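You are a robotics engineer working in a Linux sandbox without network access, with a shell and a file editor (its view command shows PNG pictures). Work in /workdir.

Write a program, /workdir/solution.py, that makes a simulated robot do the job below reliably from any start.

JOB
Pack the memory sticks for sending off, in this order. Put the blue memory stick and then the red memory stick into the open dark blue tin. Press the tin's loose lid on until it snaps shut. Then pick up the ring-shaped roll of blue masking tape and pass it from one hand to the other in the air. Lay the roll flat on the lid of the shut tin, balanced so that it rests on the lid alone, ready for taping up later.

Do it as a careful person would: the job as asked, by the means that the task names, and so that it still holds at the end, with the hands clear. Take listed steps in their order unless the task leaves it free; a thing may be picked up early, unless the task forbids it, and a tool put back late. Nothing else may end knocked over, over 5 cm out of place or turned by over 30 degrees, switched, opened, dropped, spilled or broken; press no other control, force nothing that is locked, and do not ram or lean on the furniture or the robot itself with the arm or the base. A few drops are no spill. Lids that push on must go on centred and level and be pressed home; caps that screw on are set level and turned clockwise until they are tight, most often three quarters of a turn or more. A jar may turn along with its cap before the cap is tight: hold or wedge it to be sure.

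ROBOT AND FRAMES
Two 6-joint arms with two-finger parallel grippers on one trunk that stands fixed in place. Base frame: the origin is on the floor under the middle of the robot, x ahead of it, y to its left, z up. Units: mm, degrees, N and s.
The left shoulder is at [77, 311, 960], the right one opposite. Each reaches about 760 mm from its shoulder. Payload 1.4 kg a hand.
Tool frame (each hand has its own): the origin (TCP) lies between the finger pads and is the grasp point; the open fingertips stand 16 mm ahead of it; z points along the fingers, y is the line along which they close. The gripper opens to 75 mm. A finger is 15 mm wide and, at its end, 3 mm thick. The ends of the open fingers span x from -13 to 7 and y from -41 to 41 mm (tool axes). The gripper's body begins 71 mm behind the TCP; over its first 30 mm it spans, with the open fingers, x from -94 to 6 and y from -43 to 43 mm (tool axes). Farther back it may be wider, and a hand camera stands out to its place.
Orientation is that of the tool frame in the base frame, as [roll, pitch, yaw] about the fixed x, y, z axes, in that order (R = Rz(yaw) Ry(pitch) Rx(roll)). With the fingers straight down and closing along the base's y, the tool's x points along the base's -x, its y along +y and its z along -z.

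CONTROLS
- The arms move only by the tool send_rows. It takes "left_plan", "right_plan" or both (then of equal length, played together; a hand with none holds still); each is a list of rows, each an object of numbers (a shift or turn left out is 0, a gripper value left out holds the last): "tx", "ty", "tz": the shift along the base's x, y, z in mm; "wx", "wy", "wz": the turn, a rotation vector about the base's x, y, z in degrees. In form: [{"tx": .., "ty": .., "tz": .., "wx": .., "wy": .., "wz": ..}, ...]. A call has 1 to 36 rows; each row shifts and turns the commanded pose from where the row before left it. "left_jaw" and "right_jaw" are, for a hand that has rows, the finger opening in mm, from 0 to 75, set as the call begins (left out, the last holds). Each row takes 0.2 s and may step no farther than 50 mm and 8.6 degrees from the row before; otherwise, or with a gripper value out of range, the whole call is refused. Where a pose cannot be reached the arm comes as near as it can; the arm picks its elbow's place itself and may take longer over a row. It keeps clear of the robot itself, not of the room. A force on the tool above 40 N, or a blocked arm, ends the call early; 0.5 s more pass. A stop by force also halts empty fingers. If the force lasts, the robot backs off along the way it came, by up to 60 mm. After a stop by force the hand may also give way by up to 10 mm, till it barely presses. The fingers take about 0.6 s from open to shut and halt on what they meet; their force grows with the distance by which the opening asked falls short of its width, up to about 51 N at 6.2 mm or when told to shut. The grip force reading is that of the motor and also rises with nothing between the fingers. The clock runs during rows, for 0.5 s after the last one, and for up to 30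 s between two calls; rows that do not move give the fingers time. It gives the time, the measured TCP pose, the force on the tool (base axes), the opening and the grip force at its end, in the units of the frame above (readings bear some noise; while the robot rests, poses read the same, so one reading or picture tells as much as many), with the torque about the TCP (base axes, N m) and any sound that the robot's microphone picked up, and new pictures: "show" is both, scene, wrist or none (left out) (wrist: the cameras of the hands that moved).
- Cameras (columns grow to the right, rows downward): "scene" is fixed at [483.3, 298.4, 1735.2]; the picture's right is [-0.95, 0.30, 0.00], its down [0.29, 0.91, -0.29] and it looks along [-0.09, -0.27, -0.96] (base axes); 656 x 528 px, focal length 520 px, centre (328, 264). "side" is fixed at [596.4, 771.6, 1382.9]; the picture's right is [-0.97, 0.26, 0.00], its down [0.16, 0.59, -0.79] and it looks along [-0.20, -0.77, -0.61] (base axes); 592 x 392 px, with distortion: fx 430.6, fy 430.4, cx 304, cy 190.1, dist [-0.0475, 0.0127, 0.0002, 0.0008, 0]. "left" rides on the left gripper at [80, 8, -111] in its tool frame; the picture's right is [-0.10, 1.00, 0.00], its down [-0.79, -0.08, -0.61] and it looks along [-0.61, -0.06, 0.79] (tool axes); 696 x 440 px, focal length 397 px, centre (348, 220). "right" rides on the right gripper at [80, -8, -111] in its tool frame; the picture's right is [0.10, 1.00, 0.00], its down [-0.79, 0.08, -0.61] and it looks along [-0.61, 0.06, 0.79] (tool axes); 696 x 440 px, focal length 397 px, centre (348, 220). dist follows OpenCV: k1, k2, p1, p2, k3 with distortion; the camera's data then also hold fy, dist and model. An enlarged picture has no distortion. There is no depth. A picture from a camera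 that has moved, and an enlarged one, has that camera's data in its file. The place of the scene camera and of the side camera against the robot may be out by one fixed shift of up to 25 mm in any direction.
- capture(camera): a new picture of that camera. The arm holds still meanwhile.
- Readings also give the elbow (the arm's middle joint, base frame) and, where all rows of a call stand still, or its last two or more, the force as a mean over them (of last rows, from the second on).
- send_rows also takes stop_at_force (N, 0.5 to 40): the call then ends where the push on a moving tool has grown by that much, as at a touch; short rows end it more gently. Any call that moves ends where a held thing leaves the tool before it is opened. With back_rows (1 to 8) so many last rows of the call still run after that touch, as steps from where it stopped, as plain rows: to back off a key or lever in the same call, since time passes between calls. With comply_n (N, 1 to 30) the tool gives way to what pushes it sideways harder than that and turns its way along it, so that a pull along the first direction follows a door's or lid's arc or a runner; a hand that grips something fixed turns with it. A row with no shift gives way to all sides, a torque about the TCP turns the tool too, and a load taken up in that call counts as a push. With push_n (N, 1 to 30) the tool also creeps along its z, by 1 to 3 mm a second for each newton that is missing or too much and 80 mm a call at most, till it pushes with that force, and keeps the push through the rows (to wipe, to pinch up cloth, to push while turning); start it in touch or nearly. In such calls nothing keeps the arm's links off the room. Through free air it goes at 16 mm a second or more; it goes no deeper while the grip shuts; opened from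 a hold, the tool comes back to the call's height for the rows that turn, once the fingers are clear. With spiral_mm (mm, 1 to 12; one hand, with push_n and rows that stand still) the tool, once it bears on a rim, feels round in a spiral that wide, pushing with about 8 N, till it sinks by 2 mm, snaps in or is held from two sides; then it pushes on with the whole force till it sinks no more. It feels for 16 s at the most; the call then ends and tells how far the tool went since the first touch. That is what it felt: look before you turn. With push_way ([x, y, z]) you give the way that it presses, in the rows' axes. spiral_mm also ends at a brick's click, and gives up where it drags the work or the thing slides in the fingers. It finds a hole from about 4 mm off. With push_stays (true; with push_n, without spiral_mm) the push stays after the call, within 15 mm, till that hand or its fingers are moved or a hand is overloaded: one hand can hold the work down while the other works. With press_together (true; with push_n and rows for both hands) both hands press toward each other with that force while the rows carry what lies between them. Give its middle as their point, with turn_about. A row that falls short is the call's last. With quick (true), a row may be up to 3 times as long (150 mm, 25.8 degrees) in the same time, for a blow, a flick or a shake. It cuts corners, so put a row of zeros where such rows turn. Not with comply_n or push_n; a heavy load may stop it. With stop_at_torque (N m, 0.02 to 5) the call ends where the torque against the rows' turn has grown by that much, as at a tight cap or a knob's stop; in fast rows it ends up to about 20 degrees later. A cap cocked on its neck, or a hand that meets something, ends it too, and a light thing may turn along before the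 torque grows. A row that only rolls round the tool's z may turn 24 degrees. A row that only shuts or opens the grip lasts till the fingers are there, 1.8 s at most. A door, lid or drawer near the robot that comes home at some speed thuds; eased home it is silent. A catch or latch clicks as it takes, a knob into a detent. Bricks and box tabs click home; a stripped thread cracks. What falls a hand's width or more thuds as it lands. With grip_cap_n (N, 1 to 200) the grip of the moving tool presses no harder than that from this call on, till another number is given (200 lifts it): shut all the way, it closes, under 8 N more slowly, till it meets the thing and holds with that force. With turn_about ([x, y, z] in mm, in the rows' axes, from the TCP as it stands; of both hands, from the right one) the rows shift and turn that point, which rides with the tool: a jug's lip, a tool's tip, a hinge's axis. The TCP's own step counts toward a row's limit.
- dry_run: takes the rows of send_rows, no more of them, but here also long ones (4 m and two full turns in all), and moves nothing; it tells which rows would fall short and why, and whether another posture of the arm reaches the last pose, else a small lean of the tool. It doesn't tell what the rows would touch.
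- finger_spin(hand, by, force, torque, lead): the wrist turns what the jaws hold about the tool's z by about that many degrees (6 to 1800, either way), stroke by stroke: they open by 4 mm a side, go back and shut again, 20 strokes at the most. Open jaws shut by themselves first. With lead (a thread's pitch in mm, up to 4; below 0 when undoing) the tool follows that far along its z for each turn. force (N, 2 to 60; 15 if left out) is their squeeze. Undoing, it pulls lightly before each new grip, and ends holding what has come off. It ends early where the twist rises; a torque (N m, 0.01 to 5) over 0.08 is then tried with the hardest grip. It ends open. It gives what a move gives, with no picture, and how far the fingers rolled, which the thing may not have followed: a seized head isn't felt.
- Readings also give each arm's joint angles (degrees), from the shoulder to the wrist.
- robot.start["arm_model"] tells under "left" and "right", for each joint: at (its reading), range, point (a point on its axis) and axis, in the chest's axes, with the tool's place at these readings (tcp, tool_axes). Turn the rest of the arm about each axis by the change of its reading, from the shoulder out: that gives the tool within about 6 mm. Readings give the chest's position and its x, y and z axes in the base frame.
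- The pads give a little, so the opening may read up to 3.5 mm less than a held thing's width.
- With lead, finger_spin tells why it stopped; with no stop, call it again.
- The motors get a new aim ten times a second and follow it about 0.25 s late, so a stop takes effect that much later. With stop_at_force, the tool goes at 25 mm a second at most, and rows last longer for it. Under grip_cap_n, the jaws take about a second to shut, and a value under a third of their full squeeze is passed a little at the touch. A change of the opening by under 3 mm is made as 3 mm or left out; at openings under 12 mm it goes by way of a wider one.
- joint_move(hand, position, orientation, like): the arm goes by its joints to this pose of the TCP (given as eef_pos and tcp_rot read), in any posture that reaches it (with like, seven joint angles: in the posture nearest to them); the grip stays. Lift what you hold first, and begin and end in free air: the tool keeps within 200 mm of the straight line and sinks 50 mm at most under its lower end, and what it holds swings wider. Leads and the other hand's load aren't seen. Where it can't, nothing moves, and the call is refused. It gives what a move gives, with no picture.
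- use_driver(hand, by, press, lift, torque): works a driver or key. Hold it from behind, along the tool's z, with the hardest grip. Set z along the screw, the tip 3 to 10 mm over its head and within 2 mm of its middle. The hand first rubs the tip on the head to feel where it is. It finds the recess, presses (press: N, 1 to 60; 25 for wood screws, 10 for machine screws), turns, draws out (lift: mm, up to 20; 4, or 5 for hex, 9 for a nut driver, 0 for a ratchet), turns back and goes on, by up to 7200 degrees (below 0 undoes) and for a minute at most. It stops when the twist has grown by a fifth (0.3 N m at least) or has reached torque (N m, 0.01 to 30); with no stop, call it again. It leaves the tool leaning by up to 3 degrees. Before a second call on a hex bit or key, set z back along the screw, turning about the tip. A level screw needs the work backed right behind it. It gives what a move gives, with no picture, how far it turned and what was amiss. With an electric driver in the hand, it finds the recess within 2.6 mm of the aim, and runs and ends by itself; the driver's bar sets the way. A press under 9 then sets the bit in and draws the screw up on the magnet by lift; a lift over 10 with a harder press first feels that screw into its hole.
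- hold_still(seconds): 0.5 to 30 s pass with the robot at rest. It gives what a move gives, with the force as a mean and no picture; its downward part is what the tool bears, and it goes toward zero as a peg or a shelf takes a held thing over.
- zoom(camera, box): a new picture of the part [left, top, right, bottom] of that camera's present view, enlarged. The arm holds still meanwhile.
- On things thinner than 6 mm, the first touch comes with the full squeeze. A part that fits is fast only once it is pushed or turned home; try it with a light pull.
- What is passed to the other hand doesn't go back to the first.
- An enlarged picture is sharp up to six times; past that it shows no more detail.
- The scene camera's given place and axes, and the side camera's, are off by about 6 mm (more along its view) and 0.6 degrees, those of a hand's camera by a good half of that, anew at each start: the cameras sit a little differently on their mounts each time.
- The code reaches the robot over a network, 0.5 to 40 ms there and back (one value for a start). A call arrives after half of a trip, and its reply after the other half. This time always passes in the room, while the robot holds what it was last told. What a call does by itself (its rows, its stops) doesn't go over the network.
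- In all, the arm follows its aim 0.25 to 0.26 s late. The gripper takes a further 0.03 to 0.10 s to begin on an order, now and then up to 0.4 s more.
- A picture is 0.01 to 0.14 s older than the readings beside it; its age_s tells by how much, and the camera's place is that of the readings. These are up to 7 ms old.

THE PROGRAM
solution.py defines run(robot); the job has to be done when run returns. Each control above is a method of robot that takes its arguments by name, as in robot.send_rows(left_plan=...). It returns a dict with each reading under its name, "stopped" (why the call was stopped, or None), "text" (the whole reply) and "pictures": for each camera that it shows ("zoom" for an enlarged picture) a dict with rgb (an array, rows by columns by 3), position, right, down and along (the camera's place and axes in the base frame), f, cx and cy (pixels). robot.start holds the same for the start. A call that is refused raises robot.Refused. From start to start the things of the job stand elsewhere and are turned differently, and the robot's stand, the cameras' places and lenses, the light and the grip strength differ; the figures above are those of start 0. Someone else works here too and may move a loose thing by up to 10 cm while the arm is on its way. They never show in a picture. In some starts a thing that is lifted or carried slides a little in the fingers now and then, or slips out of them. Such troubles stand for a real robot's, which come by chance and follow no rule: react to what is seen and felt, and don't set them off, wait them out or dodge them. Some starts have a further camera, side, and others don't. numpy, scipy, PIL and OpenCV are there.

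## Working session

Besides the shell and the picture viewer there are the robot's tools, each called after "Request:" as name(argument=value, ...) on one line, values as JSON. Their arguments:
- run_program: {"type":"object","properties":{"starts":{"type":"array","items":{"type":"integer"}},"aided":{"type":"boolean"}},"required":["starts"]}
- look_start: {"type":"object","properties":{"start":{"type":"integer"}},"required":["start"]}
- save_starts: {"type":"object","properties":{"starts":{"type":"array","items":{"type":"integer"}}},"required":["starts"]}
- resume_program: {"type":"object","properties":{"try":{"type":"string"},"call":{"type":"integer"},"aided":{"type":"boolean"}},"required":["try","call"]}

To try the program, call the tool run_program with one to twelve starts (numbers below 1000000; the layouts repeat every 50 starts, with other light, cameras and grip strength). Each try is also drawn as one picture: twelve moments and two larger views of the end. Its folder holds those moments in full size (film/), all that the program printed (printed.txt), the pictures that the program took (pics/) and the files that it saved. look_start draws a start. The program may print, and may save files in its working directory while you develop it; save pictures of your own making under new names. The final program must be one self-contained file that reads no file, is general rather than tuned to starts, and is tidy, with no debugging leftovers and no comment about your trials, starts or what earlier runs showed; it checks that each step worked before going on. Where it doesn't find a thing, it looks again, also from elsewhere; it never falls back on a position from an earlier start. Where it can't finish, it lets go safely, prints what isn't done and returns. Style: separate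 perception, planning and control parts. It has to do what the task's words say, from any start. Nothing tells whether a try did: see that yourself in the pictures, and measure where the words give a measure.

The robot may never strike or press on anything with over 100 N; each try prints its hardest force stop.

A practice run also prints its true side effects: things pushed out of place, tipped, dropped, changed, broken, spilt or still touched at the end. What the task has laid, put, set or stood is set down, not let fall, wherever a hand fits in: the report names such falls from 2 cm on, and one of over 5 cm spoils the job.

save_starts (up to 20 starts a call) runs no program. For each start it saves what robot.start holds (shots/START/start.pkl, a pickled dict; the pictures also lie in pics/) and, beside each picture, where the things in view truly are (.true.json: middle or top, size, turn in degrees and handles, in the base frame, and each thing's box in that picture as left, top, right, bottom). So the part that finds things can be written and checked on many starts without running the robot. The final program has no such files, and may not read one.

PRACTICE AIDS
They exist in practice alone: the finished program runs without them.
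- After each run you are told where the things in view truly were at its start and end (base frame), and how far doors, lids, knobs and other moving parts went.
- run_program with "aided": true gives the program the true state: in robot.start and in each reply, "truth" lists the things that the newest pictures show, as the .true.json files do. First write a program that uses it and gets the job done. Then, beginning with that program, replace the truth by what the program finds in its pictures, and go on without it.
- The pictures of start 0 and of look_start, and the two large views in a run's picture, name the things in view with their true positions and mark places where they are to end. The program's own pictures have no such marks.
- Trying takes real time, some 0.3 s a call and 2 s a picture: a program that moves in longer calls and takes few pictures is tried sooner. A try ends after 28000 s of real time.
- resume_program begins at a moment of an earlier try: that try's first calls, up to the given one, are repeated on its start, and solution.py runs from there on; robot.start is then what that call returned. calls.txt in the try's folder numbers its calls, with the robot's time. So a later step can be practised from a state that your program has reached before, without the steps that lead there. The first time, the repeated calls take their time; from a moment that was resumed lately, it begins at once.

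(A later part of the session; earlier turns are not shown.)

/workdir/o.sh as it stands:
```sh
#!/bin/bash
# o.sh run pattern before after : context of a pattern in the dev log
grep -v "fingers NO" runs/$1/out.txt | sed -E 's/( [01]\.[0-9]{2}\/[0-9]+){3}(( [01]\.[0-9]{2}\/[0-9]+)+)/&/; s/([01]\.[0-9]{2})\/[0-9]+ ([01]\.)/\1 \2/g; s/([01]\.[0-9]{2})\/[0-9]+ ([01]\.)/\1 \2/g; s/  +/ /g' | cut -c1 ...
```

```bash
cd /workdir; ./o.sh 038_start4219 "Trouble|INJECT|inject" 6 6 | head -150; cat tr.py | head -40
```

```text
 91 l roll@left ok sh0.8 0.96/259 d1.0/0.3 [ 7.4 -46.2 17.7] yaw -180.0 tilt 34.5 ERR [ 7.2 -1.8 -1.3] 0
 meeting [476.2 46.2 812.9] 22
 93 l roll@left ok sh0.8 0.94 0.95 0.95 0.95 0.95 0.92 0.89 0.95 0.95 0.92 0.90 0.95/258 d0.2/0.1 [ 7.3 -46.3 17.9] yaw -179.8 tilt 34.5 ERR [ 7.5 -1.7 0.8] 0
 96 r roll@left ok sh0.8 0.99/217 d6.2/0.9 [ 7.3 -46.3 17.9] yaw -179.9 tilt 34.5 ERR [ 5.4 -0.3 -1. ] 0
 98 r roll@left ok sh0.8 0.96/245 d0.8/0.1 [ 7.3 -46.3 17.9] yaw -179.9 tilt 34.5 ERR [ 5.2 -0.2 -1. ] 0
 100 r roll@left ok sh0.8 0.95 0.95 0.95/243 d0.4/0.0 [ 7.3 -46.3 17.9] yaw -179.9 tilt 34.5 ERR [ 5.5 -0.6 -0.9] 0
Trouble INJECT 5 100 right None
 # 101 stopped in row 2 (right hand): the force on the tool changed by as much as was asked; the commanded pose now lies on the row's line, as far along as the tool got
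Trouble: the right arm was stopped: stopped in row 2 (right hand): the force on the tool changed by as much as was asked; the commanded pose now lies on the row's line, a
Trouble settle 103 [0.2 0. 1.4]
Trouble settle 107 [-1.5 0.1 0.1]
 108 l roll@left ok sh0.8 0.94 0.93 0.93 0.93 0.93 0.91 0.87 0.93 0.93 0.91 0.87 0.92 0.92 0.92 0.96/258 d0.0/0.2 [ 7.4 -46.3 17.9] yaw 179.9 tilt 34.5 ERR [ 5.4 0.6 -0.7
 111 l roll@left ok sh0.8 0.95 0.94 0.94 0.93 0.79 0.93 0.94 0.94 0.48 0.93 0.90 0.94 0.94 0.94 0.34 0.21 0.94 0.25 0.95 0.19 0.94 0.49 0.48 0.07 0.93 0.07/21 d0.1/0.2 [ 
 114 l roll@left ok sh0.8 0.95 0.95 0.94/253 d0.1/0.1 [ 7.4 -46.2 17.8] yaw -179.7 tilt 34.4 ERR [ 5.1 -3.6 -1.9] 0
 117 l roll@left ok sh0.8 0.95 0.94 0.94 0.93 0.44 0.93 0.91 0.95 0.49 0.93 0.83 0.94 0.97/262 d0.3/0.4 [ 7.5 -46.3 18.1] yaw 179.9 tilt 34.5 ERR [ 4.8 -4. -2.7] 0
 down 118 True [ 0.4 -0.3 1.2 -0.2 -0.1 -0. ] F [-3.0, 1.1, 6.8] 
 jaw 119 left 46 -> 46.4 grip 0.0 F [-2.2, 0.0, 1.8]
--
 jaw 142 right 0 -> 20.8 grip 29.5 F [-1.5, 0.1, 0.7]
 jaw 143 left 60 -> 59.8 grip 0.0 F [0.8, -0.1, 0.6]
 147 r roll@right ok sh0.7 0.98/248 d4.2/4.2 [-1.3 45.5 25.2] yaw 164.5 tilt 9.1 ERR [ 7.4 -0.5 2.6] 0
 # 148 heard: thud, thud
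 149 r roll@right ok sh0.8 0.96/243 d0.0/0.1 [-1.3 45.5 25.1] yaw 164.7 tilt 9.1 ERR [7.4 3.7 3.9] 0
 149 r shut tin@desk NO sh1.0 0.02 0.02 0.02 0.02 0.00 0.00 0.01 0.02 0.01 0.00 0.02/4 d0.0/0.0 [358.9 21.6 748.9] yaw 12.8 tilt 0.0 ERR [ 30.9 -116.4 736.4] -26
Trouble: the shut tin is not where it was.
 151 r roll@right ok sh0.8 0.96/244 d0.0/0.1 [-1.3 45.5 25.1] yaw 164.6 tilt 9.1 ERR [8.6 3.7 3.8] 0
 154 r roll@right ok sh0.8 0.99/251 d0.0/0.0 [-1.3 45.5 25.1] yaw 164.6 tilt 9.1 ERR [9.7 2.7 4.1] 0
 157 r roll@right ok sh0.8 1.00/253 d0.0/0.1 [-1.3 45.6 25.1] yaw 164.7 tilt 9.2 ERR [9.6 1.9 5. ] 0
 down 158 None [-1.8 -0.6 -5.1 -0.1 0.4 0.1] F [-5.0, -7.4, 2.0] 
 # 159 stopped in row 3 (right hand): the force on the tool changed by as much as was asked; the commanded pose now lies on the row's line, as far along as the tool got
 jaw 160 right 75.0 -> 74.8 grip 0.0 F [-1.4, -2.2, -0.6]
Trouble: the right hand met something on its way down.
Trouble settle 162 [1.6 0.2 1.5]
 find 168 scene shut tin NO None
 find 169 scene roll [390.5 143.6 748.9] yaw -3.1 tilt 0.0 desk
 find 173 side shut tin NO None
Trouble settle 175 [ 0.7 -0.3 -0.5]
 find 176 left shut tin NO None
 find 178 left shut tin NO None
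 find 182 right shut tin NO None
 find 185 right shut tin NO None
Trouble: not found: shut tin.
 find 191 scene shut tin NO None
 find 195 side shut tin NO None
 find 197 left shut tin NO None
 find 199 left shut tin NO None
 find 203 right shut tin NO None
 find 206 right shut tin NO None
Trouble: not found: shut tin.
 find 212 scene shut tin NO None
 find 216 side shut tin NO None
 find 218 left shut tin NO None
 find 220 left shut tin NO None
 find 224 right shut tin NO None
 find 227 right shut tin NO None
Trouble: not found: shut tin.
 find 233 scene shut tin NO None
 find 237 side shut tin NO None
 find 239 left shut tin NO None
 find 241 left shut tin NO None
 find 245 right shut tin NO None
 find 248 right shut tin NO None
Trouble: not found: shut tin.
 find 254 scene shut tin NO None
 find 257 side shut tin NO None
 find 259 left shut tin NO None
 find 261 left shut tin NO None
 find 265 right shut tin NO None
 find 268 right shut tin NO None
Trouble: not found: shut tin.
 find 274 scene shut tin NO None
 find 277 side shut tin NO None
 find 279 left shut tin NO None
 find 281 left shut tin NO None
 find 285 right shut tin NO None
 find 288 right shut tin NO None
Trouble: not found: shut tin.
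 find 294 scene shut tin NO None
 find 298 side shut tin NO None
 find 300 left shut tin NO None
 find 302 left shut tin NO None
 find 306 right shut tin NO None
 find 309 right shut tin NO None
Trouble: not found: shut tin.
 find 315 scene shut tin NO None
 find 319 side shut tin NO None
 find 321 left shut tin NO None
 find 323 left shut tin NO None
 find 327 right shut tin NO None
 find 330 right shut tin NO None
Trouble: not found: shut tin.
 find 336 scene shut tin NO None
 find 340 side shut tin NO None
 find 342 left shut tin NO None
 find 344 left shut tin NO None
 find 348 right shut tin NO None
 find 351 right shut tin NO None
Trouble: not found: shut tin.
Not done: passing the roll over and laying it on the lid.
END calls 352 clock 524.7 real 868
# tr.py run thing first last : truth and hands per call
import pickle,sys,numpy as np
L=pickle.load(open(f'runs/{sys.argv[1]}/log.pkl','rb'))
names={'roll':'masking tape','lid':'tin lid','tin':'tin','stick':'memory stick'}
for n in range(int(sys.argv[3]),min(len(L),int(sys.argv[4])+1)):
    r=L[n]; a=r.get('args',{}); h='left' if 'left_plan' in a else 'right' if 'right_plan' in a else None
    ts=[f"{k} {[int(v) for v in t['centre']]} t{t['tilt']}" for k in sys.argv[2].split(',') for t in r.get('truth') or [] if t['name']==names[k]]
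    print(n,r['call'][:4],h[0] if h else a.get('camera',''),*( [len(a[h+'_plan']),np.round(r[h+'_eef_pos']).astype(int),'op',r[h+'_opening'],'F',np.round(r[h+'_contact_force']).astype(int)] if h else []),*ts)
```

```bash
cd /workdir; python3 tr.py 038_start4219 roll,tin 117 160; grep -n "" runs/038_start4219/out.txt | grep -v "fingers NO" | sed -n '/ 119 /,/ 150 /p' | cut -c1-200 | head -50; ls runs/038_start4219 runs/038_start4219/film; cat lg.py
```

```text
117 capt left roll [456, 330, 772] t1 tin [359, 19, 758] t0
118 send l 7 [464 372 762] op 18.4 F [-3  1  7] roll [466, 329, 763] t0 tin [359, 19, 758] t0
119 send l 4 [466 372 760] op 46.4 F [-2  0  2] roll [466, 329, 762] t0 tin [359, 19, 758] t0
120 send l 7 [466 372 805] op 46.4 F [ 1  0 -2] roll [466, 329, 762] t0 tin [359, 19, 758] t0
121 send l 4 [466 373 823] op 46.4 F [ 0  0 -2] roll [466, 329, 762] t0 tin [359, 19, 758] t0
122 send l 13 [235 459 966] op 46.4 F [ 1  0 -1] roll [466, 329, 762] t0 tin [359, 19, 758] t0
123 send l 16 [430 324 844] op 75.0 F [-6  0  0] roll [466, 329, 762] t0 tin [359, 19, 758] t0
124 capt left roll [466, 329, 762] t0 tin [359, 19, 758] t0
125 send l 9 [457 379 805] op 46.4 F [ 4  0 -2] roll [466, 329, 762] t0 tin [359, 19, 758] t0
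126 send l 5 [460 377 782] op 46.4 F [0 0 3] roll [466, 329, 762] t0 tin [359, 19, 758] t0
127 capt left roll [466, 329, 762] t0 tin [359, 19, 758] t0
128 send l 9 [463 372 760] op 46.4 F [0 0 2] roll [466, 329, 762] t0 tin [359, 19, 758] t0
129 send l 4 [463 372 760] op 18.6 F [1 1 2] roll [464, 329, 763] t0 tin [359, 19, 758] t0
130 send l 7 [458 372 800] op 15.1 F [-1  0 -4] roll [454, 329, 776] t5 tin [359, 19, 758] t0
131 capt left roll [454, 329, 776] t5 tin [359, 19, 758] t0
132 send l 18 [467  54 803] op 15.1 F [-5  5  0] roll [464, 7, 775] t6 tin [357, 19, 758] t0
133 capt left roll [464, 7, 775] t6 tin [357, 19, 758] t0
134 send r 25 [ 464 -123  859] op 45.9 F [-3 -1  0] roll [464, 6, 775] t6 tin [357, 19, 758] t0
135 send r 6 [461 -64 858] op 45.9 F [-6 -3  0] roll [464, 6, 775] t6 tin [357, 19, 758] t0
136 capt right roll [464, 6, 775] t6 tin [357, 19, 758] t0
137 send r 6 [457 -54 804] op 45.9 F [1 0 4] roll [464, 6, 775] t6 tin [357, 19, 758] t0
138 capt right roll [464, 6, 775] t6 tin [357, 19, 758] t0
139 send r 3 [456 -54 802] op 45.9 F [ 7  2 -1] roll [464, 6, 775] t6 tin [357, 19, 758] t0
140 capt right roll [464, 6, 775] t6 tin [357, 19, 758] t0
141 send r 9 [458 -41 773] op 45.9 F [-3 -3  1] roll [464, 6, 775] t6 tin [357, 19, 758] t0
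142 send r 4 [460 -41 770] op 20.8 F [-2  0  1] roll [463, 4, 773] t9 tin [357, 19, 758] t0
143 send l 4 [468  50 804] op 59.8 F [1 0 1] roll [463, 3, 784] t24 tin [356, 19, 758] t0
144 send l 9 [434  49 853] op 59.8 F [ 4 -2 -2] roll [463, 3, 784] t25 tin [356, 19, 758] t0
145 send l 10 [436 118 854] op 59.8 F [ 3 -2  1] roll [463, 3, 784] t25 tin [356, 19, 758] t0
146 send l 20 [236 462 966] op 59.8 F [1 0 0] roll [463, 3, 784] t25 tin [356, 19, 758] t0
147 capt right roll [463, 3, 784] t25 tin [356, 19, 758] t0
148 send r 13 [259  46 812] op 16.3 F [ 3  5 -3] roll [228, 79, 798] t2 tin [335, 130, 30] t87
149 capt right roll [228, 79, 798] t2 tin [335, 130, 30] t87
150 send r 4 [258  42 827] op 16.3 F [ 0 -1 -3] roll [225, 75, 812] t2 tin [335, 130, 30] t87
151 capt right roll [225, 75, 812] t2 tin [335, 130, 30] t87
152 send r 14 [364  92 811] op 16.3 F [-6 -6  0] roll [378, 133, 797] t2 tin [335, 130, 30] t87
153 send r 6 [363  96 779] op 16.3 F [-4 -5  0] roll [379, 134, 765] t2 tin [335, 130, 30] t87
154 capt right roll [379, 134, 765] t2 tin [335, 130, 30] t87
155 send r 4 [363  94 810] op 16.3 F [ 8 11 -2] roll [377, 134, 795] t2 tin [335, 130, 30] t87
156 send r 6 [363  98 778] op 16.3 F [ 4  5 -1] roll [380, 137, 764] t1 tin [335, 130, 30] t87
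157 capt right roll [380, 137, 764] t1 tin [335, 130, 30] t87
158 send r 6 [368 106 775] op 16.2 F [-5 -7  2] roll [385, 144, 763] t0 tin [335, 130, 30] t87
159 send r 3 [368 105 775] op 16.2 F [0 0 0] roll [385, 144, 763] t0 tin [335, 130, 30] t87
160 send r 4 [369 105 775] op 74.8 F [-1 -2 -1] roll [385, 144, 762] t0 tin [335, 130, 30] t87
82:  jaw 119 left 46 -> 46.4 grip 0.0 F [-2.2, 0.0, 1.8]
83:PLAN #122 t=203 left roll -> None  pitch 35 open 46 merit 33 5
85:    124 l roll@desk ok sh0.9 0.99/267 d1.1/0.9 [472.2 325.6 749. ] yaw -1.4 tilt 0.0  ERR [ 6.2 -3.4 -0.5] 0
86:    127 l roll@desk ok sh0.9 0.98/302 d0.6/0.7 [472.1 325.5 748.9] yaw -1.7 tilt 0.0  ERR [ 6.1 -3.5 -0.6] 0
87:  down 128 True [ 3.2  0.9  5.6  0.3 -0.6 -0.1] F [-0.5, 0.5, 1.9] 
88:  jaw 129 left 0 -> 18.6 grip 31.6 F [0.7, 0.8, 1.6]
89:    131 l roll@left NO sh0.8 0.11/30 0.06/15 0.11/30 0.12/32 0.09/19 0.11/26 0.10/25 0.11/28 0.15/40 0.10/30 0.16/37 0.08/23 0.13/33 0.17/44 0.10/25 0.17/38 0.10/28 0.08/20 0.07/13 0.07/21 0.11/25 
90:  meeting [475.3  47.1 811.5] 20
91:    133 l roll@left NO sh0.8 0.13/34 0.14/37 0.12/34 0.10/27 0.08/22 0.14/36 0.12/35 0.07/21 0.08/18 0.09/26 0.18/42 0.20/53 0.11/28 0.15/43 0.09/23 0.21/36 0.11/30 0.08/23 0.08/21 0.16/43 0.05/11 
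93:    136 r roll@left ok sh0.8 0.26/57 0.19/41 0.99/218 d29.1/5.5 [ 19.7 -46.   32.8] yaw -179.4 tilt 31.8  ERR [ 7.4 -0.8  2.1] 0
94:    138 r roll@left ok sh0.9 0.95/263 0.95/263 0.95/263 0.95/263 0.95/263 0.95/263 0.95/263 0.95/264 0.95/263 0.95/264 0.95/262 0.95/264 0.95/263 0.95/263 0.95/261 0.95/262 0.94/263 0.94/261 0.95/2
95:    140 r roll@left ok sh0.9 0.95/258 0.95/260 0.95/260 0.95/260 0.95/260 0.94/257 0.94/257 0.95/259 0.95/259 0.94/257 0.95/259 0.95/259 0.95/259 0.95/258 0.95/259 0.94/257 0.95/259 0.95/259 0.95/2
96:  jaw 142 right 0 -> 20.8 grip 29.5 F [-1.5, 0.1, 0.7]
97:  jaw 143 left 60 -> 59.8 grip 0.0 F [0.8, -0.1, 0.6]
98:    147 r roll@right ok sh0.7 0.98/248 d4.2/4.2 [-1.3 45.5 25.2] yaw 164.5 tilt 9.1  ERR [ 7.4 -0.5  2.6] 0
99:   # 148 heard: thud, thud
100:    149 r roll@right ok sh0.8 0.96/243 d0.0/0.1 [-1.3 45.5 25.1] yaw 164.7 tilt 9.1  ERR [7.4 3.7 3.9] 0
101:    149 r shut tin@desk NO sh1.0 0.02/4 0.02/5 0.02/4 0.02/4 0.00/0 0.00/1 0.01/3 0.02/4 0.01/3 0.00/0 0.02/4 d0.0/0.0 [358.9  21.6 748.9] yaw 12.8 tilt 0.0  ERR [  30.9 -116.4  736.4] -26
102:Trouble: the shut tin is not where it was.
103:    151 r roll@right ok sh0.8 0.96/244 d0.0/0.1 [-1.3 45.5 25.1] yaw 164.6 tilt 9.1  ERR [8.6 3.7 3.8] 0
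104:    154 r roll@right ok sh0.8 0.99/251 d0.0/0.0 [-1.3 45.5 25.1] yaw 164.6 tilt 9.1  ERR [9.7 2.7 4.1] 0
105:    157 r roll@right ok sh0.8 1.00/253 d0.0/0.1 [-1.3 45.6 25.1] yaw 164.7 tilt 9.2  ERR [9.6 1.9 5. ] 0
106:  down 158 None [-1.8 -0.6 -5.1 -0.1  0.4  0.1] F [-5.0, -7.4, 2.0] 
107:   # 159 stopped in row 3 (right hand): the force on the tool changed by as much as was asked; the commanded pose now lies on the row's line, as far along as the tool got
108:  jaw 160 right 75.0 -> 74.8 grip 0.0 F [-1.4, -2.2, -0.6]
109:Trouble: the right hand met something on its way down.
110:Trouble settle 162 [1.6 0.2 1.5]
111:  find 168 scene shut tin NO None
112:  find 169 scene roll [390.5 143.6 748.9] yaw -3.1 tilt 0.0 desk
113:  find 173 side shut tin NO None
114:Trouble settle 175 [ 0.7 -0.3 -0.5]
115:  find 176 left shut tin NO None
116:  find 178 left shut tin NO None
117:  find 182 right shut tin NO None
118:  find 185 right shut tin NO None
119:Trouble: not found: shut tin.
120:  find 191 scene shut tin NO None
121:  find 195 side shut tin NO None
122:  find 197 left shut tin NO None
123:  find 199 left shut tin NO None
124:  find 203 right shut tin NO None
125:  find 206 right shut tin NO None
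126:Trouble: not found: shut tin.
127:  find 212 scene shut tin NO None
128:  find 216 side shut tin NO None
129:  find 218 left shut tin NO None
130:  find 220 left shut tin NO None
131:  find 224 right shut tin NO None
132:  find 227 right shut tin NO None
133:Trouble: not found: shut tin.
runs/038_start4219:
calls.txt
film
film.png
log.pkl
m014_tin.pkl
m016_blue_stick.pkl
m018_blue_stick.pkl
m021_blue_stick.pkl
m025_blue_stick.pkl
m027_blue_stick.pkl
m027_tin.pkl
m030_blue_stick.pkl
m030_tin.pkl
m035_blue_stick.pkl
m035_tin.pkl
m038_red_stick.pkl
m041_red_stick.pkl
m045_red_stick.pkl
m047_blue_stick.pkl
m047_red_stick.pkl
m047_tin.pkl
m050_red_stick.pkl
m050_tin.pkl
m056_red_stick.pkl
m056_tin.pkl
m059_lid.pkl
m062_lid.pkl
m066_lid.pkl
m068_lid.pkl
m068_tin.pkl
m071_lid.pkl
m071_tin.pkl
m074_lid.pkl
m076_lid.pkl
m084_roll.pkl
m087_roll.pkl
m091_roll.pkl
m093_roll.pkl
m096_roll.pkl
m098_roll.pkl
m100_roll.pkl
m108_roll.pkl
m111_roll.pkl
m114_roll.pkl
m117_roll.pkl
m124_roll.pkl
m127_roll.pkl
m131_roll.pkl
m133_roll.pkl
m136_roll.pkl
m138_roll.pkl
m140_roll.pkl
m147_roll.pkl
m149_roll.pkl
m149_shut_tin.pkl
m151_roll.pkl
m154_roll.pkl
m157_roll.pkl
out.txt
pics
printed.txt
solution.py

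runs/038_start4219/film:
00_0s.png
01_29s.png
02_52s.png
03_94s.png
04_119s.png
05_176s.png
06_223s.png
07_308s.png
08_362s.png
09_444s.png
10_497s.png
11_525s.png
import pickle,sys,numpy as np
np.set_printoptions(precision=1,suppress=True,linewidth=200)
L=pickle.load(open(f'runs/{sys.argv[1]}/log.pkl','rb')); a,b=int(sys.argv[2]),int(sys.argv[3]); h=sys.argv[4] if len(sys.argv)>4 else 'right'
want=sys.argv[5].split(',') if len(sys.argv)>5 else ['tin','tin lid']
for i in range(a,min(b+1,len(L))):
    r=L[i]; s=f"{i} {r['call'][:4]}"
    if h+'_eef_pos' in r: s+=f" t{r['clock']} {np.array(r[h+'_eef_pos'])} F{np.array(r[h+'_contact_force'])} o{r[h+'_opening']} g{r[h+'_gripper_force']} {r.get('heard') or ''} {r['stopped'] or ''}"
    for t in r.get('truth') or []:
        if t['name'] in want: s+=f" | {t['name'][-5:]} {np.array(t['centre']).astype(int)} y{t['yaw']:.0f} t{t['tilt']} {t['foot_top_z']}"
    print(s)
```

```bash
cd /workdir; cat src/p4_eyes.py; cat rp.py; ls runs/038_start4219/pics | sed -n 30,50p
```

```text
# ======================================================================================
# Perception: looking
# ======================================================================================

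WORK_AREA = ((220, 780), (-500, 520))       # x and y range in which things are sought


class View:
    """One picture, and the measuring of things in it."""

    def __init__(self, world, camera, picture):
        self.world, self.camera, self.picture = world, camera, picture
        if camera in HANDS:
            world.note_reading(camera, picture.pose @ inverse(world.mounts[camera]))
        world.allow_for_motion()

    def cover(self, parts, margin=3):
        to_camera = inverse(self.world.camera(self.camera))
        return self.picture.cover([carry(to_camera, part) for part in parts], margin)

    def robot_parts(self):
        world, parts = self.world, []
        joint = box(*[(-45, 45)] * 3)
        for hand in HANDS:
            tool = world.tool(hand)
            parts += [carry(tool, part) for part in gripper_parts(world.openings[hand])]
            if hand != self.camera:
                wrist = carry(tool, world.kinematics[hand].wrist)
                parts += [carry(tool, CAMERA_BOX), np.vstack([joint + wrist, joint + wrist + (0, 0, 70),
                                                              joint + world.elbows[hand]])]
        return parts

    def hidden(self, name):
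        """Mask of where the robot or another thing would hide this thing."""
        world = self.world
        eye, to_thing = world.camera(self.camera)[:3, 3], inverse(world.frame(name))

        def top(thing):
            return carry(world.frame(thing), (0, 0, SHAPES[thing].size[2]))

        def hides(other):
            if (world.bearer(name) in HANDS or world.moves_with(name, other)
                    or other in STICKS and world.bearer(other) == "tin"):
                return False
            in_front = length(top(other) - eye) < length(top(name) - eye)
            high = carry(to_thing, top(other))[2] > min(SHAPES[name].size[2] / 2, 4)
            return world.bearer(other) in (*HANDS, name) or in_front and high

        parts = [part for part in self.robot_parts() if carry(to_thing, part)[:, 2].max() > SHAPES[name].size[2]]
        mask = self.cover(parts + [carry(world.frame(other), piece) for other in world.anchors if hides(other)
                                   for piece in SHAPES[other].pieces or [SHAPES[other].body]])
        if name in STICKS and world.bearer(name) == "tin":
            mask |= cv2.dilate(1 - self.cover([carry(world.frame("tin"), TIN_MOUTH)], 0), np.ones((5, 5), np.uint8))
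        return mask

    def measure_fingers(self):
        """Learns from the fingertips where the camera sits on the hand."""
        world, picture = self.world, self.picture

        def view_at(state):
            return inverse(world.mount(self.camera, state))

        expected, covariance = world.expect(view_at)
        fit = fit_lines(picture, lambda view: finger_lines(picture, world.openings[self.camera], view),
                        np.zeros(picture.rgb.shape[:2], np.uint8), expected, expected, covariance,
                        min(8 * np.sqrt(np.trace(covariance[:3, :3])), 24))
        if fit.support > 0.7:
            world.absorb(view_at, fit)
        return fit.support > 0.7

    def unclaimed(self, name, frame):
        """A function that tells which places, given in a frame, aren't known to be another thing's."""
        world = self.world
        others = {other: inverse(world.frame(other)) @ frame for other in world.anchors
                  if other != name and other not in STICKS}

        def test(x, y):
            free = np.ones(x.shape, bool)
            for other, to_other in others.items():
                u, v, level = np.moveaxis(carry(to_other, np.dstack([x, y, 0 * x])), -1, 0)
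                free &= (outside_by(u, v, *SHAPES[other].size[:2], SHAPES[other].radius) > 4) | (np.abs(level) > 2)
            return free

        return test

    def candidates(self, name, count):
        """The best rough matches of a thing all over the desk."""
        top = TopView(self.picture, self.world.camera(self.camera), self.cover(self.robot_parts()),
                      WORK_AREA, self.world.desk() + SHAPES[name].size[2], 2.0)
        return top.search(name, self.unclaimed(name, self.world.frame("desk")), count)

    def sight(self, name, radius):
        """The best rough match of a thing in its own plane, within radius of where it is believed to be."""
        world, shape = self.world, SHAPES[name]
        frame, half = world.frame(name), radius + shape.size[0] / 2 + 20
        top = TopView(self.picture, inverse(frame) @ world.camera(self.camera), self.hidden(name),
                      [(-half, half)] * 2, shape.size[2], 1.0 if half < 120 else 1.5)
        unclaimed = self.unclaimed(name, frame)
        best, = top.search(name, lambda x, y: (np.hypot(x, y) < radius) & unclaimed(x, y),
                           on_desk=world.bearer(name) == "desk" and world.on_bearer(name)[2, 3] < 2)
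        yaw = wrap(yaw_of(best.frame), shape.period) if shape.period else 0
        return Sighting(frame @ flat_pose(*best.frame[:3, 3], yaw), best.score)

    def expect(self, name, freedom=np.zeros(6)):
        """A thing's pose in the camera's frame and its covariance, given some more freedom on its bearer."""
        world = self.world
        expected, covariance = world.expect(world.view_of(name, self.camera))
        axes = np.kron(np.eye(2), world.view_of(world.bearer(name), self.camera)(None)[:3, :3]) * freedom
        return expected, covariance + axes @ axes.T

    def fit(self, name, start=None, freedom=np.zeros(6)):
        """Fits a thing's lines, beginning where it is believed to be or at another pose."""
        picture = self.picture
        expected, covariance = self.expect(name, freedom)
        doubt = np.sqrt(np.trace(covariance[:3, :3])) + np.radians(np.sqrt(np.trace(covariance[3:, 3:]))) * 30
        if start is not None:
            expected, doubt = inverse(self.world.camera(self.camera)) @ start, 2.0
        reach = min(2 * doubt, 7) * picture.focal[0] / max(expected[2, 3], 50)
        return fit_lines(picture, lambda view: thing_lines(picture, name, view), self.hidden(name),
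                         expected, expected, covariance, reach)

    def restarts(self, name, radius):
        """Poses from which to fit a thing anew: at and round its rough match and where it is believed to be."""
        world, sighting = self.world, self.sight(name, radius)
        believed = world.frame(name)
        middles = [sighting.frame, believed] if sighting.score > 0.25 else [believed]
        steps = (6, 0, 0), (-6, 0, 0), (0, 6, 0), (0, -6, 0)
        starts = [None, middles[0]] + [middle @ pose(step) for middle in middles for step in steps]
        if world.bearer(name) in HANDS:
            axes = world.frame(world.bearer(name))[:3, :3]
            return starts + [shifted(believed, axes @ (x, 0, z)) for x in (0, -6, 6) for z in (5, -5, 10, -10, 15)]
        return starts + [believed @ pose(shift) for shift in box((-9, 9), (-9, 9), (0,)) if radius > 30]

    def measure(self, name, radius=0):
        """Measures a thing where it is believed to be or, failing that, within radius; tells if it was there."""
        world = self.world
        held = world.bearer(name) in HANDS
        freedom = SLIPPED if held else ROUGH
        at_rest, moved = self.expect(name), self.expect(name, freedom)

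        def credit(fit):
            return (fit.count >= 20) * (fit.support - np.clip((world.surprise(fit, *moved) - 4) / 15, 0, 0.2))

        fits = [self.fit(name)]
        if radius and (credit(fits[0]) < 0.95 or world.surprise(fits[0], *at_rest) > 4):
            for start in self.restarts(name, radius):
                fits.append(self.fit(name, start, freedom))
                if max(map(credit, fits)) > 0.95 and len(fits) > 2:
                    break
        best = max(fits, key=credit)
        askew = world.surprise(best, *moved) > 7
        if credit(best) < 0.6 or askew and "tin" in name:
            return False
        if world.surprise(best, *at_rest) > 5:
            world.loosen(name, freedom + 3 * LOOSE * askew)
        world.absorb(world.view_of(name, self.camera), best)
        return True


class Eyes:
    """Takes pictures and keeps the world's estimate up to date."""

    LIKELY, CERTAIN = 0.98, 1.3     # quality of a match: its lines' support plus half its colours' score

    def __init__(self, robot, world):
        self.robot, self.world = robot, world

    def view(self, camera):
        return View(self.world, camera, Picture(self.robot.capture(camera=camera)["pictures"][camera]))

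    def enlarge(self, view, frame, radius):
        """A closer view of what lies within radius of a pose."""
        picture = view.picture
        point = carry(inverse(self.world.camera(view.camera)), frame[:3, 3])
        size = np.array([picture.width, picture.height])
        half = np.clip(radius * picture.focal[0] / point[2] / picture.height, 1 / 12, 0.5) * size
        middle = np.clip(picture.project(point), half, size - half)
        corners = np.r_[middle - half, middle + half].round().astype(int).tolist()
        reply = self.robot.zoom(camera=view.camera, box=corners)
        return View(self.world, view.camera, Picture(reply["pictures"]["zoom"], picture.wood))

    def find(self, name, view, guesses=()):
        """Seeks a thing all over the desk, and near guesses (pose, bearer); tells if it was found."""
        world, matches = self.world, []
        places = [(sighting.frame, "desk", 12) for sighting in view.candidates(name, 4) if sighting.score > 0.2]
        for frame, bearer, radius in places + [(*guess, 45) for guess in guesses]:
            world.put(name, frame, bearer, ROUGH)
            close = self.enlarge(view, frame, SHAPES[name].size[0] / 2 + radius + 18)
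            sighting = close.sight(name, radius)
            fit = close.fit(name, sighting.frame)
            matches.append((fit.support + sighting.score / 2, sighting.frame, bearer, fit))
            if matches[-1][0] > self.CERTAIN:
                break
        quality, frame, bearer, fit = max(matches, key=lambda match: match[0], default=[0] * 4)
        if quality < self.LIKELY:
            world.forget(name)
            return False
        world.put(name, frame, bearer, ROUGH)
        world.absorb(world.view_of(name, view.camera), fit)
        return True

    def free_desk(self, view):
        """A function that tells which points lie over desk that has none but the known things on it."""
        world, maps = self.world, view.picture.maps
        known = view.cover([carry(world.frame(name), SHAPES[name].body) for name in world.anchors], 4)
        taken = ((maps["wood"] < 0.5) | (maps["light"] < -0.9)) & (known == 0)

        def is_free(points):
            points = np.c_[points[:, :2], np.full(len(points), world.desk())]
            return view.picture.shows(view.picture.project(carry(inverse(world.camera(view.camera)), points)), taken)

        return is_free
# replay a measurement: rp.py run file [radius]
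import pickle,sys,glob
for f in ('p0_head','p1_shapes','p2_find','p3_world','p4_eyes','p5_plan'): exec(open(f'src/{f}.py').read())
np.set_printoptions(precision=1,suppress=True,linewidth=170)
def loadm(run,n,name):
    snap,cam,pics,name,radius=pickle.load(open(glob.glob(f'runs/{run}/m{int(n):03d}_{name}*.pkl')[0],'rb'))
    W=World(pickle.load(open(f'runs/{run}/log.pkl','rb'))[0]); W.__dict__.update(pickle.loads(snap))
    return View(W,cam,Picture(pics[cam])),name,radius
def draw(V,name,views,zoom=3):
    P=V.picture; hid=V.hidden(name); im=P.rgb.copy(); im[hid>0]*=0.6
    im=cv2.resize(im.astype(np.uint8),None,fx=zoom,fy=zoom,interpolation=cv2.INTER_CUBIC); allp=[]
    for view,col in views:
        for pts,across,kind,colour,sp in thing_lines(P,name,view):
            px=P.project(carry(view,pts)); allp.append(px)
            if not len(px): continue
            t,found=P.seek(px,across,2.5,kind,colour)
            for p,f in zip(px,found): cv2.circle(im,tuple((p*zoom).astype(int).tolist()),2 if f else 1,col if f else (255,0,255),-1)
    a=np.vstack(allp); lo=np.maximum(a.min(0)-25,0)*zoom; hi=(a.max(0)+25)*zoom
    return im[int(lo[1]):int(hi[1]),int(lo[0]):int(hi[0])]
def sheet(ims,out='/tmp/m.png',width=1400):
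    rows=[[]]; 
    for im in ims:
        if sum(i.shape[1] for i in rows[-1])+im.shape[1]>width and rows[-1]: rows.append([])
        rows[-1].append(im)
    M=np.zeros((sum(max(i.shape[0] for i in r) for r in rows),max(sum(i.shape[1] for i in r) for r in rows),3),np.uint8); y=0
    for r in rows:
        x=0
        for i in r: M[y:y+i.shape[0],x:x+i.shape[1]]=i; x+=i.shape[1]
        y+=max(i.shape[0] for i in r)
    cv2.imwrite(out,M[...,::-1])
if __name__=='__main__':
    ims=[]
    for a in sys.argv[2:]:
        run=sys.argv[1]
        if '/' in a: run,a=a.split('/')
        V,name,radius=loadm(run,*a.split(':')); W=V.world; va=W.view_of(name,V.camera); v0=va(None); f=V.fit(name)
        print(a,name,'plain',round(f.support,2),f.count,'surprise',round(W.surprise(f,*V.expect(name)),1),round(W.surprise(f,*V.expect(name,ROUGH)),1),difference(W.camera(V.camera)@f.view,W.frame(name)),'sd',np.sqrt(np.diag(W.expect(va)[1])))
        if radius:
            s=V.sight(name,radius); g=V.fit(name,s.frame,ROUGH); print('   sight',round(s.score,2),difference(s.frame,W.frame(name)),round(g.support,2),g.count,'surprise',round(W.surprise(g,*V.expect(name)),1),round(W.surprise(g,*V.expect(name,ROUGH)),1))
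        ok=V.measure(name,radius); print('   ->',ok,W.on_bearer(name)[:3,3],round(yaw_of(W.on_bearer(name))),round(tilt_of(W.on_bearer(name)),1))
        ims.append(draw(V,name,[(va(None) if ok else f.view,(0,255,0))],2))
    sheet(ims)
013_scene.png
016_left.json
016_left.png
018_left.json
018_left.png
020_left.json
020_left.png
024_left.json
024_left.png
029_left.json
029_left.png
032_left.json
032_left.png
035_left.json
035_left.png
042_left.json
042_left.png
046_right.json
046_right.png
050_right.json
050_right.png
```

```bash
cd /workdir; cat exp/dev2.py; cat exp/e39.py; cat bd.sh bf.sh
```

```text
import pickle, sys, time, traceback
np.set_printoptions(precision=1,suppress=True,linewidth=170)
class Spy:
    def __init__(s,robot):
        s.r=robot; s.start=robot.start; s.Refused=robot.Refused; s.log=[dict(robot.start,call='start')]; s.truth={}; s.n=0; s.see(robot.start); s.clock=0
    def see(s,rep):
        for t in rep.get('truth') or []:
            k={'tin':'tin','tin lid':'lid','masking tape':'roll'}.get(t['name'])
            if k: s.truth[k]=t
        st=[t for t in rep.get('truth') or [] if t['name']=='memory stick']
        if st: s.truth['sticks']=st
    def __getattr__(s,name):
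        f=getattr(s.r,name)
        def g(**kw):
            rep=f(**kw); s.n+=1; s.log.append({k:v for k,v in dict(rep,call=name,args=kw).items() if k!='pictures'}); s.see(rep); s.clock=rep.get('clock',s.clock)
            if 'pictures' in rep and rep['pictures']: s.last_pictures=rep['pictures']
            extra=[l for l in rep['text'].split('\n') if not l.startswith(('left_','right_','clock','chest','left joints','right joints'))] if name!='capture' and name!='zoom' else []
            if extra: print('   #',s.n,' / '.join(extra)[:400])
            return rep
        return g
def desc(F): return f"{F[:3,3]} yaw {yaw_of(F):.1f} tilt {tilt_of(F):.1f}"
SPY=None
def patch(cls,name):
    def deco(f):
        old=getattr(cls,name); setattr(cls,name,lambda self,*a,**k:f(old,self,*a,**k))
    return deco
def truth_of(name,F):
    T=SPY.truth; ts=T.get('sticks',[]) if 'stick' in name else [T[name.replace('shut tin','lid')]] if name.replace('shut tin','lid') in T else []
    if not ts: return ''
    c=carry(F,(0,0,18.5 if name=='shut tin' else SHAPES[name].size[2]/2)); t=min(ts,key=lambda t:length(c-t['centre']))
    return f" ERR {c-t['centre']} {wrap(yaw_of(F)-t['yaw']-(90 if 'stick' in name else 0),180) if name!='roll' else 0:.0f}"
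def _shows(self, name):
    points = carry(self.world.view_of(name, self.camera)(None), SHAPES[name].body)
    return (self.picture.shows(self.picture.project(points), self.hidden(name)) & (points[:, 2] > 30)).mean()
View.shows=_shows
@patch(View,'fit')
def _(old,self,*a,**k):
    f=old(self,*a,**k); self.fits=getattr(self,'fits',[])+[f]; return f
@patch(View,'measure')
def _(old,self,name,radius=0):
    W=self.world; self.fits=[]; v0=W.view_of(name,self.camera)(None); sh=self.shows(name)
    snap=pickle.dumps({k:v for k,v in W.__dict__.items() if k!='kinematics'})
    ok=old(self,name,radius); d=difference(W.view_of(name,self.camera)(None),v0)
    pickle.dump((snap,self.camera,SPY.last_pictures,name,radius),open(f'm{SPY.n:03d}_{name.replace(" ","_")}.pkl','wb'))
    print(f"    {SPY.n} {self.camera[0]} {name}@{W.bearer(name)} {'ok' if ok else 'NO'} sh{sh:.1f}",' '.join(f'{f.support:.2f}/{f.count}' for f in self.fits),f"d{length(d[:3]):.1f}/{length(d[3:]):.1f}",desc(W.frame(name) if W.bearer(name)=='desk' else W.on_bearer(name)),truth_of(name,W.frame(name)))
    return ok
@patch(View,'measure_fingers')
def _(old,self):
    ok=old(self)
    if not ok: print('    ',SPY.n,'fingers NO')
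    return ok
@patch(Eyes,'find')
def _(old,self,name,view,guesses=()):
    ok=old(self,name,view,guesses); print('  find',SPY.n,view.camera,name,desc(self.world.frame(name)) if ok else 'NO',self.world.bearer(name)); return ok
@patch(Planner,'next_transfer')
def _(old,self,names):
    t=old(self,names)
    if t is None: return t
    print(f"PLAN #{SPY.n} t={SPY.clock:.0f} {t.hand} {t.name} -> {t.bearer} {desc(t.goal) if t.bearer else ''} pitch {t.grip.pitch} open {t.grip.opening} merit {t.merit:.0f}",t.then.grip.pitch if t.then else ''); return t
@patch(Worker,'come_down')
def _(old,self,arm,goal,name,*a):
    ok=None
    try: ok=old(self,arm,goal,name,*a); return ok
    finally:
        T=SPY.truth; tr=np.subtract(T['lid']['centre'],T['tin']['centre']) if self.world.load(arm.hand)=='lid' and 'lid' in T and 'tin' in T else ''
        try: print('  down',SPY.n,ok,difference(goal(),arm.tool),'F',arm.reply[arm.hand+'_contact_force'],tr)
        except KeyError: pass
@patch(Planner,'meeting')
def _(old,self,*a):
    g,lean=old(self,*a); print('  meeting',g[:3,3],lean); return g,lean
@patch(Arm,'set_jaw')
def _(old,self,opening,**k):
    old(self,opening,**k); print('  jaw',SPY.n,self.hand,opening,'->',self.opening,'grip',self.reply[self.hand+'_gripper_force'],'F',self.reply[self.hand+'_contact_force'])
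@patch(Arm,'push_down')
def _(old,self,force):
    ok=old(self,force); T=SPY.truth; print('  push',SPY.n,force,self.tool[:3,3],'F',self.reply[self.hand+'_contact_force'],*[(T[k]['centre'],T[k]['foot_top_z'][0]) for k in ('tin','lid') if k in T]); return ok
@patch(Job,'check')
def _(old,self,name):
    print('FINISH',SPY.n,name); old(self,name)
def run(robot):
    global SPY
    real=sys.stdout; sys.stdout=open('out.txt','w'); SPY=Spy(robot); t0=time.time()
    try: main(SPY)
    except Exception: traceback.print_exc(file=sys.stdout)
    finally:
        pickle.dump(SPY.log,open('log.pkl','wb')); print('END calls',SPY.n,'clock',SPY.clock,'real',round(time.time()-t0)); sys.stdout.flush()
        print(''.join(l[:150] for l in open('out.txt') if l.startswith(('Trouble','Not done','END','Traceback'))),file=real)
def main(robot): Job(robot).run()

@patch(Worker,'aim')
def _(old,self,plan):
    try: return old(self,plan)
    except StepFailed:
        P,W=self.planner,self.world
        if plan.bearer in W.anchors and W.load(plan.hand):
            h=P.as_held(plan); L=P.layout(); base=L[plan.bearer]
            for g in GOALS[plan.name]:
                tool=base@g@h.grip.tool; e=P.ease(h.hand,tool)
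                if e>-5: print('   WHY',round(yaw_of(g)),'ease',round(e,1),'room',round(clearance(carry(tool,gripper_points(release_opening(h.name,h.grip))),L),1),round(clearance(carry(base@g,SHAPES[h.name].body),without(L,plan.bearer,*STICKS)),1),{k:round(clearance(carry(base@g,SHAPES[h.name].body),{k:v}),1) for k,v in L.items()})
        raise

INJ={'n':None,'done':False}
@patch(Planner,'meeting')
def _(old,self,*a):
    if not INJ['done']: INJ['n']=0
    return old(self,*a)
@patch(Arm,'send')
def _(old,self,commands,opening=None,**o):
    if INJ['n'] is not None and not INJ['done'] and length(difference(commands[-1],self.command)[:3])>15:
        INJ['n']+=1
        at=int(np.random.default_rng(int(abs(SPY.start['pictures']['scene']['position'][0])*100)).choice([2,3,4,5,5,6,6,6,7,8]))
        if INJ['n']==at:
            INJ['done']=True; o['stop_at_force']=0.5; print('Trouble INJECT',at,SPY.n,self.hand,self.world.load(self.hand))
    return old(self,commands,opening,**o)
@patch(Arm,'settle_command')
def _(old,self):
    a=self.world.readings[self.hand]; old(self); print('Trouble settle',SPY.n,difference(self.world.readings[self.hand],a)[:3])
#!/bin/bash
# dev build: job + logging (+ optional exp file);  bf.sh = final build
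cd /workdir; cat src/p[0-7]*.py exp/dev2.py ${1:+exp/$1.py} > solution.py; python3 -c "import solution"
#!/bin/bash
cd /workdir; cat src/p[0-7]*.py > solution.py; python3 -c "import solution"
```

```bash
cd /workdir; python3 rp.py 038_start4219 131:roll 133:roll 147:roll; python3 tr.py 038_start4622 roll,lid 60 200 | tail -42; ./o.sh 038_start4622 "END" 30
```

```text
131:roll roll plain 0.11 30 surprise 6.2 3.1 [ 0.9 -0.1  6.  14.4 -7.2 -0.3] sd [2. 2. 2. 3. 3. 3.]
   sight -0.18 [  4.6 -14.1  -0.1   0.    0.    0. ] 0.11 31 surprise 5.5 1.3
   -> False [  6.1 -47.   17.2] -180 34.6
133:roll roll plain 0.13 34 surprise 3.8 2.1 [ 4.   4.4 -1.   5.3  4.  -1.2] sd [2. 2. 2. 3. 3. 3.]
   sight -0.08 [ 11.  -10.   -0.4   0.    0.    0. ] 0.09 24 surprise 12.0 6.7
   -> False [  6.1 -47.   17.2] -180 34.6
147:roll roll plain 0.98 248 surprise 1.3 0.8 [-3.5 -0.7 -2.1 -0.7  3.6  2. ] sd [4. 4. 4. 6. 6. 6.]
   sight 0.63 [-5.2 -3.1 -1.7  0.   0.   0. ] 0.98 249 surprise 1.3 0.8
   -> True [-1.3 45.5 25.2] 165 9.1
107 capt left roll [423, 317, 762] t0 lid [397, 2, 769] t0
108 send l 5 [405 365 809] op 46.0 F [-1  0  2] roll [423, 317, 762] t0 lid [397, 2, 769] t0
109 send l 4 [411 364 795] op 46.0 F [-4  1  1] roll [423, 317, 762] t0 lid [397, 2, 769] t0
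110 capt left roll [423, 317, 762] t0 lid [397, 2, 769] t0
111 send l 10 [414 362 768] op 46.0 F [0 1 2] roll [423, 317, 762] t0 lid [397, 2, 769] t0
112 send l 4 [414 362 767] op 18.4 F [0 0 1] roll [422, 319, 763] t0 lid [397, 2, 769] t0
113 send l 7 [413 361 809] op 18.4 F [ 4  1 -3] roll [420, 319, 804] t1 lid [397, 2, 769] t0
114 capt left roll [420, 319, 804] t1 lid [397, 2, 769] t0
115 send l 17 [463  58 806] op 18.4 F [-6  4  0] roll [470, 10, 799] t1 lid [397, 2, 769] t0
116 capt left roll [470, 10, 799] t1 lid [397, 2, 769] t0
117 send r 24 [ 444 -112  850] op 75.0 F [0 0 1] roll [470, 10, 799] t1 lid [397, 2, 769] t0
118 join  roll [470, 10, 799] t1 lid [397, 2, 769] t0
119 send r 6 [442 -54 850] op 46.0 F [-3 -3 -1] roll [470, 10, 799] t1 lid [397, 2, 769] t0
120 capt right roll [470, 10, 799] t1 lid [397, 2, 769] t0
121 send r 4 [453 -43 829] op 46.0 F [-2 -2  1] roll [470, 10, 799] t1 lid [397, 2, 769] t0
122 capt right roll [470, 10, 799] t1 lid [397, 2, 769] t0
123 send r 3 [453 -44 830] op 46.0 F [ 0  1 -1] roll [470, 10, 799] t1 lid [397, 2, 769] t0
124 capt right roll [470, 10, 799] t1 lid [397, 2, 769] t0
125 send r 9 [470 -36 803] op 46.0 F [-4 -2  1] roll [470, 10, 799] t1 lid [397, 2, 769] t0
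126 send r 4 [470 -36 804] op 21.6 F [-2  0  1] roll [468, 10, 798] t2 lid [397, 2, 769] t0
127 send l 4 [463  57 807] op 60.3 F [-3  2  0] roll [469, 10, 805] t15 lid [397, 2, 769] t0
128 send l 9 [458  57 864] op 60.3 F [-1  2 -3] roll [469, 9, 805] t16 lid [397, 2, 769] t0
129 send l 9 [458 123 865] op 60.3 F [ 6 -2  1] roll [469, 9, 805] t16 lid [397, 2, 769] t0
130 send l 21 [233 457 965] op 60.3 F [5 2 0] roll [470, 9, 805] t16 lid [397, 2, 769] t0
131 capt right roll [470, 9, 805] t16 lid [397, 2, 769] t0
132 send r 11 [296  35 810] op 17.9 F [ 0 -2 -2] roll [271, 68, 798] t6 lid [397, 2, 769] t0
133 capt right roll [271, 68, 798] t6 lid [397, 2, 769] t0
134 send r 9 [414 -48 813] op 17.9 F [-2  0  1] roll [387, -13, 803] t2 lid [397, 2, 769] t0
135 send r 4 [418 -42 803] op 17.9 F [-2 -2  1] roll [392, -8, 794] t1 lid [397, 2, 769] t0
136 capt right roll [392, -8, 794] t1 lid [397, 2, 769] t0
137 send r 3 [415 -48 812] op 17.7 F [ 2  2 -3] roll [386, -13, 802] t2 lid [397, 2, 769] t0
138 send r 4 [418 -44 802] op 17.7 F [-4 -3  0] roll [391, -10, 793] t1 lid [397, 2, 769] t0
139 capt right roll [391, -10, 793] t1 lid [397, 2, 769] t0
140 send r 3 [417 -47 813] op 17.7 F [ 4  3 -3] roll [388, -12, 803] t1 lid [397, 2, 769] t0
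141 send r 4 [417 -43 802] op 16.3 F [-2 -2  0] roll [390, -9, 791] t4 lid [397, 2, 769] t0
142 capt right roll [390, -9, 791] t4 lid [397, 2, 769] t0
143 send r 7 [424 -34 794] op 16.1 F [-3 -4  1] roll [396, 0, 783] t0 lid [405, 12, 769] t0
144 send r 4 [424 -34 795] op 46.2 F [0 0 0] roll [396, 0, 783] t0 lid [405, 12, 769] t0
145 send r 6 [423 -35 831] op 46.2 F [ 1  0 -2] roll [396, 0, 783] t0 lid [405, 12, 769] t0
146 send r 8 [368 -21 866] op 75.0 F [-4 -5 -1] roll [396, 0, 783] t0 lid [405, 12, 769] t0
147 capt right roll [396, 0, 783] t0 lid [405, 12, 769] t0
148 send r 23 [ 239 -454  963] op 75.0 F [ 3 -1  0] roll [396, 0, 783] t0 lid [405, 12, 769] t0
 94 l roll@left ok sh0.8 0.11 0.98 0.33/85 d2.2/5.4 [ 6.3 -45.9 15.8] yaw -179.6 tilt 29.1 ERR [ 7.3 -5.8 -2.9] 0
 97 l roll@left ok sh0.8 0.98/259 d0.0/0.0 [ 6.3 -45.9 15.8] yaw -179.6 tilt 29.1 ERR [ 7.9 -6.2 -3.5] 0
 100 l roll@left ok sh0.8 0.98/258 d0.0/0.1 [ 6.3 -45.9 15.8] yaw -179.6 tilt 29.0 ERR [ 7.1 -6.1 -3.5] 0
 down 101 True [-0. -1.1 0.3 -0.3 -0.1 -0.1] F [-3.2, 0.5, 4.9] 
 jaw 102 left 46 -> 46.5 grip 0.0 F [-3.6, 0.7, 4.6]
PLAN #105 t=183 left roll -> None pitch 5 open 46 merit 33 35
 107 l roll@desk ok sh0.9 1.00/276 d1.0/0.5 [430.7 311.2 747.6] yaw -1.1 tilt 0.0 ERR [ 7.7 -5.8 -1.9] 0
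 110 l roll@desk ok sh0.9 1.00/287 d0.7/0.2 [430.8 311.2 747.5] yaw -1.4 tilt 0.0 ERR [ 7.8 -5.8 -2. ] 0
 down 111 True [ 1.6 -0.4 4.1 -0.1 -0.5 0. ] F [-0.3, 0.7, 1.7] 
 jaw 112 left 0 -> 18.4 grip 35.1 F [-0.5, 0.3, 0.9]
 114 l roll@left ok sh0.8 1.00/246 d2.2/0.1 [ -6.4 -45. 18.5] yaw 179.8 tilt 4.8 ERR [ 8.8 -5.6 -2.4] 0
 meeting [472.1 45. 810.4] 16
 116 l roll@left ok sh0.8 0.84 0.84 0.84 0.84 0.83 0.77 0.81 0.84 0.83 0.72 0.82 0.84 0.84 0.84 0.85 0.84 0.84 0.84 0.84 0.84 0.84 0.28 0.84 0.18 0.85 0.06/17 d0.1/0.1 [ 
Trouble settle 118 [ 0. 0. -0.1]
 120 r roll@left ok sh0.9 0.97/215 d7.4/1.0 [ -6.4 -45. 18.5] yaw 179.8 tilt 4.7 ERR [ 7. -6.1 -1.3] 0
 122 r roll@left ok sh0.9 0.89 0.90 0.88 0.90 0.89 0.89 0.90 0.88 0.89 0.87 0.88 0.89 0.90 0.90 0.90 0.17 0.89 0.89 0.89 0.16 0.48 0.88 0.89 0.47 0.89 0.12/31 d0.8/0.3 [ 
 124 r roll@left ok sh0.9 0.72 0.89 0.89 0.88 0.88 0.86 0.43 0.88 0.88 0.70 0.52 0.89 0.89 0.79 0.88 0.17 0.88 0.87 0.88 0.19 0.88 0.88 0.88 0.41 0.89 0.17/54 d0.7/0.5 [ 
 jaw 126 right 0 -> 21.6 grip 30.9 F [-2.2, 0.3, 0.8]
 jaw 127 left 60 -> 60.3 grip 0.1 F [-3.4, 1.5, -0.5]
 131 r roll@right ok sh0.9 0.93 0.90 0.93 0.93 0.91 0.92 0.90 0.93 0.28 0.92 0.89 0.91 0.93 0.03 0.92 0.13 0.88 0.53 0.92 0.17 0.92 0.05 0.92 0.06 0.91 0.06/18 d3.4/1.0 [
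 133 r roll@right ok sh0.8 0.93 0.93 0.92 0.93 0.94 0.82 0.94 0.93 0.93 0.87 0.93 0.94 0.93 0.93 0.95 0.95 0.94 0.40 0.93 0.09 0.94 0.20 0.93 0.13 0.94 0.06/18 d1.1/1.2 [
 133 r shut tin@desk ok sh1.0 1.00/245 d4.9/0.5 [399.2 -5. 747.3] yaw 38.2 tilt 0.0 ERR [ 2.2 -7. -3.2] -2
 136 r roll@right ok sh0.8 0.81 0.84 0.81 0.83 0.39 0.74 0.43 0.78 0.32 0.66 0.59 0.85 0.85 0.83 0.76 0.14 0.83 0.80 0.84 0.36 0.83 0.10 0.84 0.08 0.83 0.08/23 d0.4/1.3 [
 139 r roll@right ok sh0.8 0.83 0.84 0.82 0.77 0.35 0.62 0.63 0.77 0.33 0.61 0.59 0.80 0.83 0.79 0.83 0.12 0.83 0.49 0.84 0.38 0.81 0.28 0.83 0.24 0.84 0.08/24 d0.2/0.2 [
 142 r roll@right ok sh0.8 0.21 0.92 0.58 0.64 0.32 0.93 0.35 0.90 0.95 0.81 0.58 0.92 0.94 0.94 0.94 0.92 0.96/261 d1.4/6.0 [ 8.5 45.9 22.9] yaw 165.6 tilt 28.5 ERR [ 4.
 down 143 True [-0.9 0.2 0.7 -0.3 -0. 0.1] F [-3.3, -4.1, 1.4] 
 jaw 144 right 46 -> 46.2 grip 0.1 F [0.2, -0.1, -0.3]
FINISH 145 roll
 147 r roll@shut tin ok sh0.9 0.98/268 d1.2/0.7 [ 0.5 -0.8 20. ] yaw 14.4 tilt 0.2 ERR [ 4.1 -5.6 -3.3] 0
 147 r shut tin@desk ok sh0.3 0.81/89 d7.2/1.1 [398.2 -4.2 747. ] yaw 38.3 tilt 0.0 ERR [ -6.8 -16.2 -3.5] -2
END calls 148 clock 262.2 real 452
```

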